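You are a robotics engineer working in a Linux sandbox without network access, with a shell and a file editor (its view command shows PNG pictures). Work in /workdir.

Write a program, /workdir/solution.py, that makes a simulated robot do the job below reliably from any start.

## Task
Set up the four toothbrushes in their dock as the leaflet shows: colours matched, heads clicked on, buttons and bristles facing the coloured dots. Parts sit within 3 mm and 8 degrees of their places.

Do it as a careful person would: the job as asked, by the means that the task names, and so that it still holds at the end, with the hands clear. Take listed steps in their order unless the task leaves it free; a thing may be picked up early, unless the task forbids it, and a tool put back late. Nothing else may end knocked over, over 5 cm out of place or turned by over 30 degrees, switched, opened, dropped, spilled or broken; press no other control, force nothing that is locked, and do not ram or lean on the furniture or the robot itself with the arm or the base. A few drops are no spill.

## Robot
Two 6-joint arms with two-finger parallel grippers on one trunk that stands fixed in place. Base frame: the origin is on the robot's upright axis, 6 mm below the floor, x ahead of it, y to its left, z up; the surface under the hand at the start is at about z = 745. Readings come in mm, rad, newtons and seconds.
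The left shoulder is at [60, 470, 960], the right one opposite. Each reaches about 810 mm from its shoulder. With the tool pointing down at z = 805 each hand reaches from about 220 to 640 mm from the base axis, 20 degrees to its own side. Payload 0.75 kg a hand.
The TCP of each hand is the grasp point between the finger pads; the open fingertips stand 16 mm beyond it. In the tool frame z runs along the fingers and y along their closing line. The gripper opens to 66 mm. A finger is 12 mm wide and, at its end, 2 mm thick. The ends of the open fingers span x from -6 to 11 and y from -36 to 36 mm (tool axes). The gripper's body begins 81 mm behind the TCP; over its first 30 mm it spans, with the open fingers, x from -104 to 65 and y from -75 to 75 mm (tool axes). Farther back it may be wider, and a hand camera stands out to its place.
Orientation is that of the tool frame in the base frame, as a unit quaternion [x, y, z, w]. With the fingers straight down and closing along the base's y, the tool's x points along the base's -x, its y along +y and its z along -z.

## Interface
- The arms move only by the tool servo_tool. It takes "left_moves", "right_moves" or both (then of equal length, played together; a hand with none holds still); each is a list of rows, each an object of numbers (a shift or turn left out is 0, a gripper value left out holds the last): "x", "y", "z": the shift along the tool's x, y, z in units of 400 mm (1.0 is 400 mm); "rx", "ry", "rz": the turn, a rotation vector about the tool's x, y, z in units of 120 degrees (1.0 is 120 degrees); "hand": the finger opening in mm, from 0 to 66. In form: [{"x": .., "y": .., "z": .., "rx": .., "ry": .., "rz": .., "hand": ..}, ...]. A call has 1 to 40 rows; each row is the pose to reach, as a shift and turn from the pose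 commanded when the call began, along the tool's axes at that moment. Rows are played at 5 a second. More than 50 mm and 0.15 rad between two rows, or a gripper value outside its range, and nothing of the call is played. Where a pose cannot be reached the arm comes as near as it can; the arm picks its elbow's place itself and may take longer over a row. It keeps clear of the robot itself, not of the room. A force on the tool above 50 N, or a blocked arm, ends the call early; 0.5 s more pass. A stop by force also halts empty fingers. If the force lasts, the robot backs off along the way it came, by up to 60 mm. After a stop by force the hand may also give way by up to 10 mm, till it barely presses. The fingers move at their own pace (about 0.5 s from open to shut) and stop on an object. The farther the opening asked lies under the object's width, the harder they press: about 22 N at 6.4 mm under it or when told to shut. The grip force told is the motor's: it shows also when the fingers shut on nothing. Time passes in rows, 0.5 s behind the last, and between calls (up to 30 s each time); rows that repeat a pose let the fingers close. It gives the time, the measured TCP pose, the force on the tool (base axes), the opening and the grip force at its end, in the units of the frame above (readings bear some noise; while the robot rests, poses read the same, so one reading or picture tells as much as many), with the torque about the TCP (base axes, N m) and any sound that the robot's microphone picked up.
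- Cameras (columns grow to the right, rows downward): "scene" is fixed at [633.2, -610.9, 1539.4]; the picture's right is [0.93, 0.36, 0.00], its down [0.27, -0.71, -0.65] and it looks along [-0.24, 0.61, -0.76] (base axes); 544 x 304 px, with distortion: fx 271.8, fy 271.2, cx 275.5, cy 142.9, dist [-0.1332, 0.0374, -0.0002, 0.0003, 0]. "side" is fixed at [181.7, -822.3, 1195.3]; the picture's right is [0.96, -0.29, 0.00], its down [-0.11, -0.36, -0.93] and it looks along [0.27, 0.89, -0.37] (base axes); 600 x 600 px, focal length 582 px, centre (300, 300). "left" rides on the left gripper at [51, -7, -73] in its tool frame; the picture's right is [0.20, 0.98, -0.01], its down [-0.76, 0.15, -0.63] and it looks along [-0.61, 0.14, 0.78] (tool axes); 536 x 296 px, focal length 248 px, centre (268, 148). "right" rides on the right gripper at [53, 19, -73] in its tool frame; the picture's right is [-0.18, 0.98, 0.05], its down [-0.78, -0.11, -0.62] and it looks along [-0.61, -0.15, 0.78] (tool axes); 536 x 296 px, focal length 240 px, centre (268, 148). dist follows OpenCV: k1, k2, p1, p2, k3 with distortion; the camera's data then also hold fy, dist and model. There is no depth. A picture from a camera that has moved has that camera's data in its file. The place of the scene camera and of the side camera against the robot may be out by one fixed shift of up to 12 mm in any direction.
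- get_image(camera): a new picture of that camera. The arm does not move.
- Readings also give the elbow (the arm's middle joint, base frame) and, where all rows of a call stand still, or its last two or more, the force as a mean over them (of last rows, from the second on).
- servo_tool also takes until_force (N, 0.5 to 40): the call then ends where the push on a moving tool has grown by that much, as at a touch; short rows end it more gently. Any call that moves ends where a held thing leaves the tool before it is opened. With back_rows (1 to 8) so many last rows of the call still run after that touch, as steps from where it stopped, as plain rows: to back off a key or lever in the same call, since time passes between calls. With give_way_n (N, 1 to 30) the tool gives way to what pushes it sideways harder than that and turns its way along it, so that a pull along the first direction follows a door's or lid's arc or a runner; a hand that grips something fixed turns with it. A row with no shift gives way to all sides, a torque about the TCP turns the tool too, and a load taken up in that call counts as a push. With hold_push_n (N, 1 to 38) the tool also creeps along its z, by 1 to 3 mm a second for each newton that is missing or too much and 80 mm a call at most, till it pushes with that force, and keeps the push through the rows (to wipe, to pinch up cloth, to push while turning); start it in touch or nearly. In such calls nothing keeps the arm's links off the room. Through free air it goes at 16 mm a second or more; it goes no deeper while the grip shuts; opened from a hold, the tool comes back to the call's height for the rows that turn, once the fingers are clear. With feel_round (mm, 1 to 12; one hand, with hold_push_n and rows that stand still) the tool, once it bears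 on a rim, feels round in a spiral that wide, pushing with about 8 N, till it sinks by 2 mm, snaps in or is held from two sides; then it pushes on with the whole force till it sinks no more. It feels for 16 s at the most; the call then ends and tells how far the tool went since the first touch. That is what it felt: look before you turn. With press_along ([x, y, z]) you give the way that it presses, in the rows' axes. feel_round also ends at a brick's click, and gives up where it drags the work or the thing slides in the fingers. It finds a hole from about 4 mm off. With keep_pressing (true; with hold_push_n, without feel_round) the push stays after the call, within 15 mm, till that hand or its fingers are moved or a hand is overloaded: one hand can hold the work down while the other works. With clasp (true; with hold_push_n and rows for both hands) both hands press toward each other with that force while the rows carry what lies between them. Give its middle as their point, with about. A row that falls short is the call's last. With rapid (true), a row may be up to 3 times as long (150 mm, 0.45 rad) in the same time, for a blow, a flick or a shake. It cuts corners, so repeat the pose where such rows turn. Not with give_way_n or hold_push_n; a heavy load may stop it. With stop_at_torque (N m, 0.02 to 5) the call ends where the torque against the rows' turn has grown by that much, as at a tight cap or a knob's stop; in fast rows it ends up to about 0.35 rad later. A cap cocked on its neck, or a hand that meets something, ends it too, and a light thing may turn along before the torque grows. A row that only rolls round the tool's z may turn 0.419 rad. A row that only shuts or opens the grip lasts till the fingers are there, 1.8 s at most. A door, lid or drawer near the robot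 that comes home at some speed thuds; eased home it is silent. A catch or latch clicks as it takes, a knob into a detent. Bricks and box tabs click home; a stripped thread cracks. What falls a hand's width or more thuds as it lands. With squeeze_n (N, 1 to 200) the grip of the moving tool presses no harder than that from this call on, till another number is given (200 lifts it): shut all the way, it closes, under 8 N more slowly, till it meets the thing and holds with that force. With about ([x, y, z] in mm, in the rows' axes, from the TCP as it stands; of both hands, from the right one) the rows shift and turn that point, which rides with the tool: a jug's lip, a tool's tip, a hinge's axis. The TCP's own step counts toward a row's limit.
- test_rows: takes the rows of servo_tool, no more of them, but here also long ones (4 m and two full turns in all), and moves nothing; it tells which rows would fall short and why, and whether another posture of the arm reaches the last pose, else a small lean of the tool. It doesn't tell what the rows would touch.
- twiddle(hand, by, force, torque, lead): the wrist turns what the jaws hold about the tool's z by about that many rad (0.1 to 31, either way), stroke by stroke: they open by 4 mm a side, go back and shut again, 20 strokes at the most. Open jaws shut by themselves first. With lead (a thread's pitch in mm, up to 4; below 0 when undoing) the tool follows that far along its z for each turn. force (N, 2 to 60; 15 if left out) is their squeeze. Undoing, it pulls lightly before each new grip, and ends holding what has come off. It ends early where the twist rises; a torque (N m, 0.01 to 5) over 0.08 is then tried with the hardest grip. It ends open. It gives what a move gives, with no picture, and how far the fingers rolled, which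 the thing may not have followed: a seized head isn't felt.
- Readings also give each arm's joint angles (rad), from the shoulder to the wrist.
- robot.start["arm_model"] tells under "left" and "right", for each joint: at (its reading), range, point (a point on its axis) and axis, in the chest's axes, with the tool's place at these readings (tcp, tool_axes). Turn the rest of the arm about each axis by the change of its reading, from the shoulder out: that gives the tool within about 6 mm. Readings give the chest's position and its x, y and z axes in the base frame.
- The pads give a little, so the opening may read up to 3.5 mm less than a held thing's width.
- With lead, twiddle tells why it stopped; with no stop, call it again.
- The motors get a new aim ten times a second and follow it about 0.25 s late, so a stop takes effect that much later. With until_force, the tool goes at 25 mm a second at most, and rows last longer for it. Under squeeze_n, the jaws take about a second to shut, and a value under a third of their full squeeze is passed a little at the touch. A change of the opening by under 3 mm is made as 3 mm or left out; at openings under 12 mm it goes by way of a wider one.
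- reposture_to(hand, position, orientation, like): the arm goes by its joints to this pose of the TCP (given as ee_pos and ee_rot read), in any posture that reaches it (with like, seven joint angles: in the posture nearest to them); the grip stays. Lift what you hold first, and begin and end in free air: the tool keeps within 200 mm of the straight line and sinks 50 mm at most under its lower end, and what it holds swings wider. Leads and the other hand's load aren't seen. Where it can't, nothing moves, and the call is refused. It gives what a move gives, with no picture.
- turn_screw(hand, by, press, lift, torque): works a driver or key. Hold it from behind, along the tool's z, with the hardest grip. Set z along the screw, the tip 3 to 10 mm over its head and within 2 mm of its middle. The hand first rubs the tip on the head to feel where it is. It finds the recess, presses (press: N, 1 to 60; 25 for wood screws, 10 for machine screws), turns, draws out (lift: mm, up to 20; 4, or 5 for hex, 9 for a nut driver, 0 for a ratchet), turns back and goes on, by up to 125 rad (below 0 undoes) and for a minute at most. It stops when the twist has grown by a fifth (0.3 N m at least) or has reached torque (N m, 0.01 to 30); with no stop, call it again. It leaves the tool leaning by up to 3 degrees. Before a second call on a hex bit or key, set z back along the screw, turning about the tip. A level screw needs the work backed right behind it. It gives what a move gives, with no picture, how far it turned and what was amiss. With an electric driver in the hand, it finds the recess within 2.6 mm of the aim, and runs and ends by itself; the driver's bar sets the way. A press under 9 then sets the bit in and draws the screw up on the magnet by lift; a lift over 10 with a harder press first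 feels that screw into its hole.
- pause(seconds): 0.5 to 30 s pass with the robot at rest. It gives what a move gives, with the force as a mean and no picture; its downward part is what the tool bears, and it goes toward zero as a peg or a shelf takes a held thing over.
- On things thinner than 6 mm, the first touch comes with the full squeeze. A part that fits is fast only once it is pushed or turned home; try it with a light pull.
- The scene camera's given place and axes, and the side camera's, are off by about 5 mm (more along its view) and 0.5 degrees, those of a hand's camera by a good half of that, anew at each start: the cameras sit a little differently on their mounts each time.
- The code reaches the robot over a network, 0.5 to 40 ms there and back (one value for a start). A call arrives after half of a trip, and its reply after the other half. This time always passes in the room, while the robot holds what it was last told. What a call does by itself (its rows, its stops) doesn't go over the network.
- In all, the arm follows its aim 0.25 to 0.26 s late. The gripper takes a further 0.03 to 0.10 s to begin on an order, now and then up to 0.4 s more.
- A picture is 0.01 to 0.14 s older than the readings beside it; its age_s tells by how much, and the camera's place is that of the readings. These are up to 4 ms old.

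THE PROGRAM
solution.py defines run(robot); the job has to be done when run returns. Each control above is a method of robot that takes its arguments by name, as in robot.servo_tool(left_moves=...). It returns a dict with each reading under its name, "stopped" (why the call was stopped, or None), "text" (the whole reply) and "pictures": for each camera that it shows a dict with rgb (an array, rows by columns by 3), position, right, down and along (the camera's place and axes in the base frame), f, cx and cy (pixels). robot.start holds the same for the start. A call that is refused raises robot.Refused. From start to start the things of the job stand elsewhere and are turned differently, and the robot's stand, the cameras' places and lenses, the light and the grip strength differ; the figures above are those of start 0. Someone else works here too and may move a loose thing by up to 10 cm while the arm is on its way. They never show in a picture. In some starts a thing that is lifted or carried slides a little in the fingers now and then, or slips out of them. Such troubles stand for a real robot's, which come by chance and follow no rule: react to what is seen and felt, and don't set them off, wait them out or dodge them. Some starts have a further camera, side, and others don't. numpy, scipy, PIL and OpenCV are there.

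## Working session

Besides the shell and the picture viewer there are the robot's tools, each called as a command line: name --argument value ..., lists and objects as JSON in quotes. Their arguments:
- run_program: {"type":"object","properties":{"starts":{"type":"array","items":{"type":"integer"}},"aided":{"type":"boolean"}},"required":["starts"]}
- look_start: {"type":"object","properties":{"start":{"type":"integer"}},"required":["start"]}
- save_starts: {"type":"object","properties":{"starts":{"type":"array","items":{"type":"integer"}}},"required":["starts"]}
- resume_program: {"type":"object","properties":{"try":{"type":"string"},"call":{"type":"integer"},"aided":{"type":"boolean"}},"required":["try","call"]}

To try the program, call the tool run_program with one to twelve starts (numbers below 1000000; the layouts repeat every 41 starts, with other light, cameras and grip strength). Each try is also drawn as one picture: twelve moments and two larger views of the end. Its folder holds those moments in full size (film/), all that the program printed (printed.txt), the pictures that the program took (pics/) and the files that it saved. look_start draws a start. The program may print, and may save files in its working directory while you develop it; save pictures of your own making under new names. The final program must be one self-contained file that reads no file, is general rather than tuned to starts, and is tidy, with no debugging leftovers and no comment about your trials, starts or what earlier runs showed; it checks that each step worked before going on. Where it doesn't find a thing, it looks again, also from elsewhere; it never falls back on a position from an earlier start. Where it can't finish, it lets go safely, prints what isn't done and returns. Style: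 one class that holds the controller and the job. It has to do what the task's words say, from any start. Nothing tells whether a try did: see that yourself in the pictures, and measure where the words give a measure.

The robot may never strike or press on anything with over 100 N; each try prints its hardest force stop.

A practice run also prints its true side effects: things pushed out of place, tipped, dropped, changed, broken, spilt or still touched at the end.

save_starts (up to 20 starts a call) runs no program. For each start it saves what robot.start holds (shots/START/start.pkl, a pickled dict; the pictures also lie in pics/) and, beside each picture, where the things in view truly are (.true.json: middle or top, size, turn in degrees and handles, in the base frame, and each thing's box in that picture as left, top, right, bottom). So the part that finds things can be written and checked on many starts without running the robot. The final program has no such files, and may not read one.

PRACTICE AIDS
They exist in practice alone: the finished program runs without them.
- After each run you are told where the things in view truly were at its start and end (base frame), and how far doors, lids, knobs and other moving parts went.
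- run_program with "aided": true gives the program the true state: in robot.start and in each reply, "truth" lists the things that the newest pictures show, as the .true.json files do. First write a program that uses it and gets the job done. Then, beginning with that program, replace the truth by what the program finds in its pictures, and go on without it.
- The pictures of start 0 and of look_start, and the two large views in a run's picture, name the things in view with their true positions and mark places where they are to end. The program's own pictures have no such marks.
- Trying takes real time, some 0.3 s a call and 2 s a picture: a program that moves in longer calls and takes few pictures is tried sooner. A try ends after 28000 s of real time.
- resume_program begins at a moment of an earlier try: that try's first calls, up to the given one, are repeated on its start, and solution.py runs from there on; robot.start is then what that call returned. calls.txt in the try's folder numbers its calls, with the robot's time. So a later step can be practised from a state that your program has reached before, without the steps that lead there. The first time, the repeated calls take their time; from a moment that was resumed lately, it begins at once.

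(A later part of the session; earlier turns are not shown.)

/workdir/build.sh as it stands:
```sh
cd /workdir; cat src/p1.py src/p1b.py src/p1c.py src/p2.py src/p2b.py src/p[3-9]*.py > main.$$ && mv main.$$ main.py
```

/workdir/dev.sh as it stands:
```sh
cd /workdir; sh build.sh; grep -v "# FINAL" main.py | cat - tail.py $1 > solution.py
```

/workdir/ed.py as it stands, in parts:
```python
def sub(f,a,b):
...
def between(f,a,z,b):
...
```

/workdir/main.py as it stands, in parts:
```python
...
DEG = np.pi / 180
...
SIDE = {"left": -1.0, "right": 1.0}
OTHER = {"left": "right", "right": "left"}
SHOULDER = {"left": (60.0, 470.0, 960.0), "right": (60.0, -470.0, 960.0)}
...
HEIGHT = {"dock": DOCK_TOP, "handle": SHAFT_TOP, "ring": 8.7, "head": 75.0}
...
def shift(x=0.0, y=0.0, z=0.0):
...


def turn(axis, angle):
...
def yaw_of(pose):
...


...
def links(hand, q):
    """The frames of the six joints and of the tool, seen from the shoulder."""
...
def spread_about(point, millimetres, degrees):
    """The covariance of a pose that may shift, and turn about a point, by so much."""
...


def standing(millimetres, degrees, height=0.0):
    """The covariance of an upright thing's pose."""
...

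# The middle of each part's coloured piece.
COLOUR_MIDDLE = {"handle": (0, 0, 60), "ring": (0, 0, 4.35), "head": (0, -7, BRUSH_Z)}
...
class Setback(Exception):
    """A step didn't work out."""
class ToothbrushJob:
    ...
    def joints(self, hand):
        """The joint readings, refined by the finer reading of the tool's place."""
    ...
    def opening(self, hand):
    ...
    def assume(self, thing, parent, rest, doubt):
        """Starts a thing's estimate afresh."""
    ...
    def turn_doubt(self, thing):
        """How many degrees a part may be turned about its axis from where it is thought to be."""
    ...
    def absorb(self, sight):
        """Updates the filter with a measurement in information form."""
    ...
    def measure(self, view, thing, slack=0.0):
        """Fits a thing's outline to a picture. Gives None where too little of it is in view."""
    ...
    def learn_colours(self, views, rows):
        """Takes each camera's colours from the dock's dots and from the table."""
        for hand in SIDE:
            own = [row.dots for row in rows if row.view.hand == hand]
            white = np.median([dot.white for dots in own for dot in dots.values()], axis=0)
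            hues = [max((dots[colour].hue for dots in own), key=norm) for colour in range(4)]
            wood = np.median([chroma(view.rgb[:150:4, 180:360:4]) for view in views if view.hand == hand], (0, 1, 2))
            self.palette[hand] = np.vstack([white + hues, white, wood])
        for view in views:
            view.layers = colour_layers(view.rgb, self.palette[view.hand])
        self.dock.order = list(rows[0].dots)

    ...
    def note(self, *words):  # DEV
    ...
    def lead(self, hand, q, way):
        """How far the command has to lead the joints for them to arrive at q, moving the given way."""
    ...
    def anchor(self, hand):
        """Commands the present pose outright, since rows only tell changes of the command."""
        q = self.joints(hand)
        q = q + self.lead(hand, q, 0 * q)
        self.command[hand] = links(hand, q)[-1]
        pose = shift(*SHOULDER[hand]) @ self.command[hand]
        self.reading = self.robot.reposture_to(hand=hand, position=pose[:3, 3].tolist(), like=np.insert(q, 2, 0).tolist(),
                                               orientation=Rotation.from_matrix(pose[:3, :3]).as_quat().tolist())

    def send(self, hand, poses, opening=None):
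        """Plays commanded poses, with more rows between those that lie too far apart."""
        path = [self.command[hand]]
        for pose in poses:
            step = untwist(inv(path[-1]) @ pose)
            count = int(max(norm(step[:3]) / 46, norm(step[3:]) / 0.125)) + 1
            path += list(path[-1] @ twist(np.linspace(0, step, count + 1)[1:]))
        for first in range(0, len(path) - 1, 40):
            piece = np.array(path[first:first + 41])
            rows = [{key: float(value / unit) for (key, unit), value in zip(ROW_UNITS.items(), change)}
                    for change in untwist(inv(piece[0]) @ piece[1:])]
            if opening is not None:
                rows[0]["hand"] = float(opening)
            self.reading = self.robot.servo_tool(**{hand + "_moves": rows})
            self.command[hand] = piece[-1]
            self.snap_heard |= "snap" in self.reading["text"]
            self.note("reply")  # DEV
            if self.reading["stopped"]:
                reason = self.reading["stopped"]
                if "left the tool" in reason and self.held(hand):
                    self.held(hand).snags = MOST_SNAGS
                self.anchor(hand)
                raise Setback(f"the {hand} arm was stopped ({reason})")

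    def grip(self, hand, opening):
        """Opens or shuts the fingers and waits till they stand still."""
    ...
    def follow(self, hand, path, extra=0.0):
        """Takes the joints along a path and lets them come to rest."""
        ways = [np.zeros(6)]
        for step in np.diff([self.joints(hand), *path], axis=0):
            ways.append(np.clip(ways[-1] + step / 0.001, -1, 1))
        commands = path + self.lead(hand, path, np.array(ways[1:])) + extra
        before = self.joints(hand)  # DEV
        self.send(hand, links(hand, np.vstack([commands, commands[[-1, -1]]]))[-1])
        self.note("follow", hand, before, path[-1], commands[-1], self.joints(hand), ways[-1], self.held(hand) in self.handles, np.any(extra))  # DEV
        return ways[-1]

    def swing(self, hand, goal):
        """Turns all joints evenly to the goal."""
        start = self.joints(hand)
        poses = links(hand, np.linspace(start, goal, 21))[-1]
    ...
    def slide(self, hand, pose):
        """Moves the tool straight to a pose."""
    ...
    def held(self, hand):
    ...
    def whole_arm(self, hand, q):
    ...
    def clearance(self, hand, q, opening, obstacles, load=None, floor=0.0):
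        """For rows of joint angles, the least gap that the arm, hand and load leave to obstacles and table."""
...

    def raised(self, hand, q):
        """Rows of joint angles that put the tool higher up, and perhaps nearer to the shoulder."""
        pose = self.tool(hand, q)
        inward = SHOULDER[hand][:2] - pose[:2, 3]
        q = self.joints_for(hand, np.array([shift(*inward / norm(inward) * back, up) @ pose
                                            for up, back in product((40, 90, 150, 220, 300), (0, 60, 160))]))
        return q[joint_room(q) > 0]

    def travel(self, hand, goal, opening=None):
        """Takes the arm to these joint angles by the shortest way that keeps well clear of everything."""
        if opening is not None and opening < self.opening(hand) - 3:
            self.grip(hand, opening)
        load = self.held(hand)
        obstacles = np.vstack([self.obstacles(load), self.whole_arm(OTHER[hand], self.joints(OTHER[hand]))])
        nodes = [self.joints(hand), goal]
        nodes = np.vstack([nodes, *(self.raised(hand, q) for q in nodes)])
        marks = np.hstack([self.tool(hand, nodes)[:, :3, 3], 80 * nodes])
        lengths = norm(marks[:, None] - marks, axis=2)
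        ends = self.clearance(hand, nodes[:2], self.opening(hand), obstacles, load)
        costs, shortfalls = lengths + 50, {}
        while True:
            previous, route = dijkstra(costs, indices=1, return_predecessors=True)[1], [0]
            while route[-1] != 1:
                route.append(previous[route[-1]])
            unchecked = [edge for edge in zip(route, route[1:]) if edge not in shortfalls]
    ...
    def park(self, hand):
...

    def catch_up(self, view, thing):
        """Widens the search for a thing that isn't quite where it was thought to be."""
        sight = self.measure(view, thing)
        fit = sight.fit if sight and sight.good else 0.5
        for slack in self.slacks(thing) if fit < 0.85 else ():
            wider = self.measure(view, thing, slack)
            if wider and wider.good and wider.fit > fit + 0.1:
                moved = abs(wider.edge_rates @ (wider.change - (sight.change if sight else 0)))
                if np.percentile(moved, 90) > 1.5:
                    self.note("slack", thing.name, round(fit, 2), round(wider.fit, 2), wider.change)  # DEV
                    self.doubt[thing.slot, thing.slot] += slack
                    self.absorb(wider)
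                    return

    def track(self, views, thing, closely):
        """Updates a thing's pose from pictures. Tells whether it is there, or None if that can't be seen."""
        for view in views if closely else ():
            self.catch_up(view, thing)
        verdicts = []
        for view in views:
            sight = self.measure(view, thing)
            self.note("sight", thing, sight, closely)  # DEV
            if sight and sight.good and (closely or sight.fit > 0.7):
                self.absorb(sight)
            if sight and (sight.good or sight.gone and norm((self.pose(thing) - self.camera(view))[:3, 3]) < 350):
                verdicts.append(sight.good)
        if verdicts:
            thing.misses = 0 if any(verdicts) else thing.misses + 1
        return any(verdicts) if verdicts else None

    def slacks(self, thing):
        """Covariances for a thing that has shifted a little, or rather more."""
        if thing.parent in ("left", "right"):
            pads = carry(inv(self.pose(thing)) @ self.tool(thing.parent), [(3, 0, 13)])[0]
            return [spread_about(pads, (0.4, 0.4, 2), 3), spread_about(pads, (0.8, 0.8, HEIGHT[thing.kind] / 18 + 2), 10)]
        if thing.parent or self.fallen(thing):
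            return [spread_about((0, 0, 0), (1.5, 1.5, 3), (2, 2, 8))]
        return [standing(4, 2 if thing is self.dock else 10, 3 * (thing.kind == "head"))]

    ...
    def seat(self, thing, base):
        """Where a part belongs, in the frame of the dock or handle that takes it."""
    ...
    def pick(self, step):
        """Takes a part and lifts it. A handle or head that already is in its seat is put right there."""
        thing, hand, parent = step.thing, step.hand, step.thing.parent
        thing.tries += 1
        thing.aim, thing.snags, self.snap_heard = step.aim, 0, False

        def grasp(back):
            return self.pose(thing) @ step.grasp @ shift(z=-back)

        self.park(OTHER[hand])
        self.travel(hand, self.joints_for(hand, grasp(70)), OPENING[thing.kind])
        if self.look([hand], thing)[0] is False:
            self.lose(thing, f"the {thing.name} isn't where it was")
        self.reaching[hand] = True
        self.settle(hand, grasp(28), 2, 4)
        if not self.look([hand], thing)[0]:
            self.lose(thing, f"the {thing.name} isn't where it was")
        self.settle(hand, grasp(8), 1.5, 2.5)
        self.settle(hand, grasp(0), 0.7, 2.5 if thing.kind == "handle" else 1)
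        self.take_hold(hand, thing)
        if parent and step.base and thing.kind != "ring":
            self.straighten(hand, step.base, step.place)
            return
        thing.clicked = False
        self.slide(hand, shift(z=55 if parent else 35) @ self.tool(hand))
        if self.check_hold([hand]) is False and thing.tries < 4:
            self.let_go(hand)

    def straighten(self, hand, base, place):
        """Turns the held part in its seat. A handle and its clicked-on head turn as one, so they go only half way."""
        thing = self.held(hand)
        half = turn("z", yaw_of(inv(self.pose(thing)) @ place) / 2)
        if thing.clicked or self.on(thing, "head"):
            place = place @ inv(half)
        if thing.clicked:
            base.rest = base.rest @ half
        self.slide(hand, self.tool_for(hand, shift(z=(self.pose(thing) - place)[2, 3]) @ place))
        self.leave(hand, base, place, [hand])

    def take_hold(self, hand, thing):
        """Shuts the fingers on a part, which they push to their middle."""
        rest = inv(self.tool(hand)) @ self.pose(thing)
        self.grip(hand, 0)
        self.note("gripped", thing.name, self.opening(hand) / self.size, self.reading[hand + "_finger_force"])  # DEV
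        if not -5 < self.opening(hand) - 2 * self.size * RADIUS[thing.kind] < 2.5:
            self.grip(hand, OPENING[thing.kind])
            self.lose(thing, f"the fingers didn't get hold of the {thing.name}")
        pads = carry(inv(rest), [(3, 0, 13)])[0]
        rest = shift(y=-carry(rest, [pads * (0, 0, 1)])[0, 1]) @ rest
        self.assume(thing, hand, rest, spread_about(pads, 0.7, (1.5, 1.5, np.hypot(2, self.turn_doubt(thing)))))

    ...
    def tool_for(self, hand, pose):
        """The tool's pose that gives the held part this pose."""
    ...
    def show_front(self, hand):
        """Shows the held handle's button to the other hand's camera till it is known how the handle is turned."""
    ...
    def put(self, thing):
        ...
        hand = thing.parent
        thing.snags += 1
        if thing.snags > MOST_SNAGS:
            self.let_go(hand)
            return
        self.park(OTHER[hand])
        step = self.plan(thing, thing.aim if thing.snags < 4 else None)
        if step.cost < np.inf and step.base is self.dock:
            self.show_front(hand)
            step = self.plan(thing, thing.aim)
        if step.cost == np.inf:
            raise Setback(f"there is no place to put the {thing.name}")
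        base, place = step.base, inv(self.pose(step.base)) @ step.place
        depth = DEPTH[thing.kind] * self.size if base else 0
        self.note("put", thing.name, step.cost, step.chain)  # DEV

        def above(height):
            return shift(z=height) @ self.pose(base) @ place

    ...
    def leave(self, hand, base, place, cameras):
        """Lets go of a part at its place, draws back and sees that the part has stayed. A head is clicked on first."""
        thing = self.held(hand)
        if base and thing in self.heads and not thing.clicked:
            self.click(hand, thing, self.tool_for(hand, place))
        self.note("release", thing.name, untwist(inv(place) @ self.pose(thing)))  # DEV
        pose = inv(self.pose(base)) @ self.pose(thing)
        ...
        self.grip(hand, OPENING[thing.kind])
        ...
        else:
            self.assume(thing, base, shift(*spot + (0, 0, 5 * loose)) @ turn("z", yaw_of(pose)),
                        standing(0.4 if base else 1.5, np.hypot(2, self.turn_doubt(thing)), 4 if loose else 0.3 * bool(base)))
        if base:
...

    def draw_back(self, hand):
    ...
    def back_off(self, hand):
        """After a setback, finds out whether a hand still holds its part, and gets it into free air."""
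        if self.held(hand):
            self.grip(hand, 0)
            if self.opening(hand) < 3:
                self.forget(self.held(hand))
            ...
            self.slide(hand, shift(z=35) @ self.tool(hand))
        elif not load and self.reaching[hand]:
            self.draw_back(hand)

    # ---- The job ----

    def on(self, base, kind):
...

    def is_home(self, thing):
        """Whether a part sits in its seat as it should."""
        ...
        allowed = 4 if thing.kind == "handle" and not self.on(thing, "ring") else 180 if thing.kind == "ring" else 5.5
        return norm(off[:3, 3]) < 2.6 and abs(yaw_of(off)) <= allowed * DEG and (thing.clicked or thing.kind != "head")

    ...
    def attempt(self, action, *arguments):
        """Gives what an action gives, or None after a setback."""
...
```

```bash
cd /workdir && cat ed.py && cat > tmp/e1.py <<'E'
import sys; sys.path.insert(0,'/workdir')
from ed import *
sub('p3','''        q = q + self.lead(hand, q, 0 * q)
        self.command[hand] = links(hand, q)[-1]
        pose = shift(*SHOULDER[hand]) @ self.command[hand]
        self.reading = self.robot.reposture_to(hand=hand, position=pose[:3, 3].tolist(), like=np.insert(q, 2, 0).tolist(),
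                                               orientation=Rotation.from_matrix(pose[:3, :3]).as_quat().tolist())
''','''        q = q + self.lead(hand, q, 0 * q)
        pose = shift(*SHOULDER[hand]) @ links(hand, q)[-1]
        with suppress(self.robot.Refused):
            self.reading = self.robot.reposture_to(
                hand=hand, position=pose[:3, 3].tolist(), like=np.insert(q, 2, 0).tolist(),
                orientation=Rotation.from_matrix(pose[:3, :3]).as_quat().tolist())
            self.command[hand] = links(hand, q)[-1]

    def take_over(self):
        """Picks up the commands of both arms from where they stand, at the start and after a stop."""
        self.command = {hand: links(hand, self.joints(hand))[-1] for hand in SIDE}
        for hand in SIDE:
            self.anchor(hand)
''')
sub('p3','''                self.anchor(hand)
                raise Setback(f"the {hand} arm was stopped''','''                self.take_over()
                raise Setback(f"the {hand} arm was stopped''')
sub('p3','''np.any(extra))  # DEV
        return ways[-1]
''','''np.any(extra))  # DEV
        if abs(self.joints(hand) - path[-1]).max() > 0.12:
            self.anchor(hand)
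            raise Setback(f"the {hand} arm didn't get where it was sent")
        return ways[-1]
''')
sub('p3','''        load = self.held(hand)
        obstacles = np.vstack([self.obstacles(load), self.whole_arm(OTHER[hand], self.joints(OTHER[hand]))])
        nodes''','''        load = self.held(hand)
        if self.crowded(hand, goal):
            raise Setback(f"the other arm is in the way of the {hand} one")
        obstacles = np.vstack([self.obstacles(load), self.whole_arm(OTHER[hand], self.joints(OTHER[hand]))])
        nodes''')
sub('p3','''    def raised(self''','''    def crowded(self, hand, q):
        """Whether the arm would come too near to the other one at these joint angles."""
        other = self.whole_arm(OTHER[hand], self.joints(OTHER[hand])) + (0, 0, 0, 20)
        return self.clearance(hand, q[None], 66, other, self.held(hand), floor=-99)[0] < -15

    def raised(self''')
sub('p5','''            self.show_front(hand)
            step =''','''            self.show_front(hand)
            self.park(OTHER[hand])
            step =''')
sub('p5','''        for hand in SIDE:
            self.attempt(self.anchor, hand)
        for _ in range(150):''','''        self.take_over()
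        for _ in range(150):''')
sub('p5','''        if self.held(hand):
            self.grip(hand, 0)
            if self.opening(hand) < 3:''','''        self.anchor(hand)
        if self.held(hand):
            self.grip(hand, 0)
            if self.opening(hand) < 3:''')
sub('p5','''        elif not load and self.reaching[hand]:
            self.draw_back(hand)
''','''        elif not load and self.reaching[hand]:
            self.draw_back(hand)
        if self.crowded(hand, self.joints(hand)):
            self.park(hand)
''')
between('p4','    def catch_up(','    def track(','''    def catch_up(self, views, thing):
        """Widens the search for a thing that isn't quite where it was thought to be, in views that show much of it."""
        sizes = [len(sight.edge_rates) if sight else 0 for sight in (self.measure(view, thing) for view in views)]
        for view, size in zip(views, sizes):
            sight = self.measure(view, thing)
            fit = max(sight.fit, 0.5) if sight else 0.5
            for slack in self.slacks(thing) if fit < FAIR_FIT[thing.kind] and size >= max(sizes) / 2 else ():
                wider = self.measure(view, thing, slack)
                if wider and wider.good and wider.fit > fit + 0.1:
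                    moved = abs(wider.edge_rates @ (wider.change - (sight.change if sight else 0)))
                    if np.percentile(moved, 90) > 1.5:
                        self.note("slack", thing.name, view.hand, round(fit, 2), round(wider.fit, 2), wider.change)  # DEV
                        self.doubt[thing.slot, thing.slot] += slack
                        self.absorb(wider)
                        break

''')
sub('p4','''        for view in views if closely else ():
            self.catch_up(view, thing)
''','''        if closely:
            self.catch_up(views, thing)
''')
sub('p4','''spread_about(pads, (0.8, 0.8, HEIGHT[thing.kind] / 18 + 2), 10)]''','''
                    spread_about(pads, (0.8, 0.8, HEIGHT[thing.kind] / 18 + 2), (10, 10, 5))]''')
sub('p4','''(0.4, 0.4, 2), 3), 
''','''(0.4, 0.4, 2), 3),
''')
sub('p1b','''# The middle of each''','''# The share of an outline that lies on edges of the picture when a thing's pose is right.
FAIR_FIT = {"dock": 0.85, "handle": 0.85, "ring": 0.66, "head": 0.7}

# The middle of each''')
between('p5','    def straighten(','    def take_hold(','''    def straighten(self, hand, base, place, angle):
        """Turns the held part in its seat. A clicked-on head takes its handle along."""
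        thing = self.held(hand)
        place = place @ turn("z", yaw_of(inv(place) @ self.pose(thing)) + angle)
        if thing.clicked:
            base.rest = base.rest @ turn("z", angle)
        self.slide(hand, self.tool_for(hand, shift(z=(self.pose(thing) - place)[2, 3]) @ place))
        self.leave(hand, base, place, [hand])

''')
sub('p5','''        self.take_hold(hand, thing)
        if parent and step.base and thing.kind != "ring":
            self.straighten(hand, step.base, step.place)
''','''        askew = self.misturn(thing)
        self.take_hold(hand, thing)
        if parent and step.base and thing.kind != "ring":
            self.straighten(hand, step.base, step.place, -askew)
''')
sub('p5','''    def is_home(self, thing):''','''    def misturn(self, thing):
        """How far a part is turned from facing the dots. A handle and its clicked-on head turn as one, and share this."""
        head = self.on(thing, "head") or thing
        parts = (head, head.parent) if head.clicked and head.parent else (thing,)
        return np.mean([yaw_of(inv(self.pose(self.dock)) @ self.pose(part)) for part in parts])

    def is_home(self, thing):''')
sub('p5','''        return norm(off[:3, 3]) < 2.6 and abs(yaw_of(off)) <= allowed * DEG and (thing.clicked or thing.kind != "head")''',
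'''        facing = abs(yaw_of(off)) <= allowed * DEG or abs(self.misturn(thing)) < 1.5 * DEG
        return norm(off[:3, 3]) < 2.6 and facing and (thing.clicked or thing.kind != "head")''')
sub('p5','''            self.assume(thing, base, shift(*spot + (0, 0, 5 * loose)) @ turn("z", yaw_of(pose)),
                        standing(0.4 if base else 1.5, np.hypot(2, self.turn_doubt(thing)), 4 if loose else 0.3 * bool(base)))''',
'''            degrees = np.hypot(5 if thing in self.heads else 1.5, self.turn_doubt(thing))
            self.assume(thing, base, shift(*spot + (0, 0, 5 * loose)) @ turn("z", yaw_of(pose)),
                        standing(0.4, degrees, 4 if loose else 0.3) if base else standing(1.5, degrees))''')
E
python3 tmp/e1.py && sh dev.sh && python3 -c "import solution" && grep -n "clicked" src/p2*.py
```

```text
def sub(f,a,b):
    f='/workdir/src/'+f+'.py'; s=open(f).read(); assert s.count(a)==1,(s.count(a),a[:70]); open(f,'w').write(s.replace(a,b))
def between(f,a,z,b):
    f='/workdir/src/'+f+'.py'; s=open(f).read(); assert s.count(a)==1,(s.count(a),a[:70]); i=s.index(a); j=s.index(z,i+1) if z else len(s); open(f,'w').write(s[:i]+b+s[j:])
src/p2.py:33:                                           parent=None, rest=None, aim=None, brought_to=None, clicked=False,
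```

```bash
cd /workdir && cat src/p2b.py
```

```text
    def colour_map(self, views, height, step=3.0):
        """A grid of places at one height, and how well the pictures agree that each has each colour."""
        places = np.stack(np.meshgrid(np.arange(120, 960, step), np.arange(-720, 720, step), [height]), -1)[:, :, 0]
        total, count = np.zeros(places.shape[:2] + (DARK,), np.float32), np.full(places.shape[:2], 0.7, np.float32)
        for view in views:
            camera = self.camera(view)
            grid = np.moveaxis(np.mgrid[:view.rgb.shape[0]:4, :view.rgb.shape[1]:4][::-1], 0, -1)
            far = carry(camera, 200 * pixel_rays(view, grid.reshape(-1, 2)))
            free = ~self.hidden_by_hand(view.hand, view.q, view.opening, camera[:3, 3], far, 1.5)
            points = cv2.transform(np.float32(places), inv(camera)[:3])
            pixels, depth = np.float32(project(view, points)), points[..., 2]
            trust = cv2.remap(np.float32(free.reshape(grid.shape[:2])), pixels / 4, None, cv2.INTER_NEAREST)
            trust *= (depth > 30) * (depth < 700) * (400 / np.maximum(depth, 330)) ** 2
            total += trust[..., None] * cv2.remap(view.layers[..., :DARK], pixels, None, cv2.INTER_NEAREST)
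            count += trust
        return places, total / (255 * count[..., None])

    def likeness(self, views, thing, poses):
        """How well the colours in the pictures agree with a part at each of these poses."""
        points, areas, colours = skin(thing)
        total, count = np.zeros(len(poses)), np.full(len(poses), 1e-6)
        for view in views:
            camera = self.camera(view)
            middle = carry(poses[0], [self.size * np.array(COLOUR_MIDDLE[thing.kind])])
            if self.hidden_by_hand(view.hand, view.q, view.opening, camera[:3, 3], middle, 4)[0]:
                continue
            relative = inv(camera) @ poses
            spots = carry(relative, self.size * points)
            pixels = project(view, spots)
            facing = -(areas @ np.swapaxes(relative[:, :3, :3], 1, 2) * spots).sum(2) / (spots ** 2).sum(2)
            trust = np.maximum(facing, 0) * in_frame(view, pixels)
            total += (trust * lookup(view.layers, pixels, colours)).sum(1) / 255
            count += trust.sum(1)
        return total / count

    def patches(self, views, colour, width, floor, levels):
        """The patches of a colour over a floor that no known thing explains, the plainest first."""
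        maps = [self.colour_map(views, level) for level in levels]
        places, votes = maps[0][0], np.min([votes[..., colour] for _, votes in maps], axis=0)
        votes = cv2.GaussianBlur(votes, (0, 0), width) - cv2.GaussianBlur(votes, (0, 0), 3.5 * width)
        peaks = (votes == cv2.dilate(votes, np.ones((7, 7)))) & (votes > 0.08) & (places[..., 0] < 830)
        places = places[peaks][np.argsort(-votes[peaks])]
        dots = [((place - 1.5) * PITCH, DOT_Y, DOCK_TOP, DOT_RADIUS) for place in range(4)]
        known = np.vstack([carry_beads(self.pose(self.dock), self.size * np.array(dots)), *map(self.beads, self.known())])
        beads = np.insert(places, 3, 0, 1)[:, None]
        keep = bead_gaps(beads, known) > 2
        below, on_dock = carry(inv(self.pose(self.dock)), places * (1, 1, 0)) / self.size, floor == DOCK_TOP
        return places[keep & (within("dock", below, 15 * on_dock) == on_dock)]

    def guesses(self, views, thing, floor, lying):
        """Poses in which a part may stand or lie on a floor of this height."""
        middle = self.size * np.array(COLOUR_MIDDLE[thing.kind])
        height = self.size * floor + (self.size * RADIUS[thing.kind] if lying else middle[2])
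        levels = (height - 35, height + 50) if thing.kind == "handle" and not lying else (height + 2,)
        places = self.patches(views, thing.colour, 2.6 if thing.kind == "handle" else 1.6, floor, levels)
        if lying and thing.kind == "head" and floor != DOCK_TOP:
            places = np.vstack([places[:4], self.patches(views, WHITE, 2, floor, levels)])
        off_board = bead_gaps(np.c_[places[:, :2], 0 * places[:, :2]][:, None], self.board)
        if floor == HOLDER_TOP and (len(self.board) or thing.kind != "head"):
            places = places[off_board < (30 if lying else 3)]
        elif not floor:
            places = places[off_board > -6]
        long = lying and thing.kind != "ring"
        tilts = np.array([90, 65] if long and floor == DOCK_TOP else [90 * lying]) * DEG
        spreads = np.array([2.5, 2.5, 2 * long, (6 if lying else 14) * DEG, 6 * DEG * long, 0.4 * lying, 6 * long])
        for x, y, _ in places[:9 if lying else 5]:
            tries = np.array(list(product([x], [y], [height], np.arange(0, 360, 15) * DEG, tilts,
                                          np.arange(8 if lying else 1) * 45 * DEG,
                                          np.arange(14, min(HEIGHT[thing.kind], 110), 18) if long else [middle[2]])))
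            for share in (1, 1)[:2 * long] + (1, 0.6, 0.3, 0):
                x, y, z, yaw, tilt, roll, along = tries.T
                poses = turn("z", yaw) @ turn("y", tilt) @ turn("z", roll) @ shift(0, -middle[1] * (not lying), -along)
                poses = shift(x, y, np.maximum(z, height)) @ poses
                scores = self.likeness(views, thing, poses) - 0.2 * np.cos(tilt) ** 2 * lying
                tries = tries[scores.argmax()] + np.vstack([np.zeros(7), self.random.normal(size=(150, 7)) * share * spreads])
            pose = poses[scores.argmax()]
            if lying and thing.kind == "ring" and pose[:3, 2] @ outward(pose) > 0:
                pose = pose @ shift(z=2 * middle[2]) @ turn("x", np.pi)
            rivals = [self.likeness(views, SimpleNamespace(kind=thing.kind, colour=colour), pose[None]) for colour in range(4)]
            if scores.max() > max(0.3, 0.8 * np.max(rivals)):
                yield pose

    def panel_turn(self, views, handle):
        """How far round a handle its white panel is from where it is thought to be, and how plainly it shows."""
        pose, out = self.pose(handle), spokes(120) @ turn("z", np.pi / 2)[:3, :3]
        points = carry(pose, self.size * np.vstack([-PANEL_Y * out + (0, 0, z) for z in (52, 58, 64, 70, 75, 79, 93)]))
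        total, count = np.zeros(len(out)), np.full(len(out), 1.0)
        for view in views:
            camera = self.camera(view)
            rays = camera[:3, 3] - points
            facing = (rays.reshape(-1, len(out), 3) * (out @ pose[:3, :3].T)).sum(2).ravel() / norm(rays, axis=1)
            pixels = project(view, carry(inv(camera), points))
            trust = np.maximum(facing - 0.1, 0) * in_frame(view, pixels) * (300 / norm(rays, axis=1)) ** 2
            trust *= ~(self.hidden_by_things(camera[:3, 3], points, handle) | self.hidden_by_hands(view, points))
            if trust.any():
                level = lookup(view.rgb, pixels).min(1) + 5.0
                pale = np.clip(4 * np.log(level / np.percentile(level[trust > 0], 30)), 0, 1)
                total += (trust * (pale * lookup(view.layers, pixels, WHITE) / 255 - 0.2)).reshape(-1, len(out)).sum(0)
                count += trust.reshape(-1, len(out)).sum(0)
        votes = np.mean([np.roll(total / count, step) for step in range(-7, 8)], axis=0)
        return (votes.argmax() * 3 * DEG + np.pi) % (2 * np.pi) - np.pi, votes.max()

    def weigh(self, views, thing):
        """How well several pictures bear out a thing's pose, and the sights that do."""
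        sights = [sight for sight in (self.measure(view, thing) for view in views) if sight]
        good = [sight for sight in sights if sight.good]
        return sum(sight.merit for sight in good) / (len(sights) + 2), good

    def adopt(self, views, thing, base, pose):
        """Takes a part to be at about this pose, refines that and tells how well the pictures bear it out."""
        doubt = standing(0.7 if base else 1.5, 10 * (thing.kind != "ring"), 2 if base else 0.5 * (pose[2, 3] > 1))
        if lean_of(pose) > 0.1:
            doubt = spread_about((0, 0, HEIGHT[thing.kind] / 2), 2, (4, 4, 15))
        self.assume(thing, base, pose, doubt)
        if thing.kind == "handle":
            thing.rest = pose @ turn("z", self.panel_turn(views, thing)[0])
        merit, sights = self.weigh(views, thing)
        for sight in sights:
            self.absorb(sight)
        return merit

    def whereabouts(self, views, thing):
        """Batches of guesses (base, pose on it) where a part may be, the likeliest first."""
        for lying, floors in ((False, [HOLDER_TOP]), (False, [0, DOCK_TOP]), (True, [0, HOLDER_TOP, DOCK_TOP])):
            yield [(None, pose) for floor in floors for pose in self.guesses(views, thing, floor, lying)]
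        base = thing.brought_to
        if base in self.known() and (base is self.dock or not self.on(base, thing.kind)):
            yield [(base, self.seat(thing, base) @ shift(z=up)) for up in (0, 7, 14)]

    def candidates(self, views, thing, enough=np.inf):
        """Where a part may be, the best borne out first. The search ends once a guess has merit enough."""
        found = []
        for batch in self.whereabouts(views, thing):
            for base, pose in batch:
                before = self.state.copy(), self.doubt.copy()
                merit, pose = self.adopt(views, thing, base, pose), self.pose(thing)
                found.append(SimpleNamespace(merit=merit * (0.7 if base or norm(outward(pose)) > 720 else 1), base=base,
                                             rest=inv(self.pose(base)) @ pose, middle=self.beads(thing)[:, :3].mean(0),
                                             usual=not (base or self.fallen(thing) or pose[2, 3] > 20)))
                self.state, self.doubt = before
                self.forget(thing)
            if any(guess.merit > enough for guess in found):
                break
        found.sort(key=lambda guess: -guess.merit)
        found = [guess for i, guess in enumerate(found)
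                 if guess.merit > 0.02 and all(norm(guess.middle - better.middle) > 25 for better in found[:i])]
        self.note("locate", thing.name, [(g.merit, self.pose(g.base) @ g.rest) for g in found[:4]])  # DEV
        return found

    def locate(self, views, thing):
        """Finds a part in a survey's pictures. Where they leave any doubt, gives the guesses to look at closely."""
        guesses = self.candidates(views, thing, np.inf if thing.tries else 0.09)
        if guesses and guesses[0].usual and guesses[0].merit > 0.09 and not thing.tries:
            self.adopt(views, thing, None, guesses[0].rest)
            return []
        if guesses:
            self.assume(thing, guesses[0].base, guesses[0].rest, standing(2, 10))
        return guesses[:3]

    def locate_closely(self, thing, guesses):
        """Looks at the guessed places from nearby till the part shows plainly, or else takes the likeliest."""
        best, best_views = SimpleNamespace(merit=0.06), []
        for guess in guesses:
            self.assume(thing, guess.base, guess.rest, standing(2, 10))
            views = self.close_views(thing)
            self.forget(thing)
            for found in self.candidates(views, thing)[:1] if views else ():
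                if found.merit > best.merit:
                    best, best_views = found, views
            if best.merit > 0.13:
                break
        if best_views:
            self.adopt(best_views, thing, best.base, best.rest)
            (thing.parent or thing).checked = thing.checked = False

    def find_leaflet(self, views):
        """The pose of the middle of the leaflet's lower edge: where the table ends at a long white band."""
        places, votes = self.colour_map(views, 0, 6.0)
        votes = votes[..., WHITE] - votes[..., WOOD]
        votes[within("dock", carry(inv(self.pose(self.dock)), places) / self.size, 25)] = -0.5
        best = []
        for yaw in np.arange(-135, -44, 3) * DEG:
            x, y, _ = np.moveaxis(carry(turn("z", -yaw), places[:91, :91] - places[45, 45]), -1, 0)
            kernel = np.where((abs(x) < 200) & (y > 0), 1.0, -1.0) * ((abs(x) < 250) & (abs(y) < 36))
            scores = cv2.filter2D(votes, -1, kernel / abs(kernel).sum()) * (places[..., 0] > 450)
            best.append((scores.max(), shift(*places.reshape(-1, 3)[scores.argmax()]) @ turn("z", yaw)))
        return max(best, key=lambda found: found[0])[1]

    def note(self, *words):  # DEV
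        pass  # DEV
```

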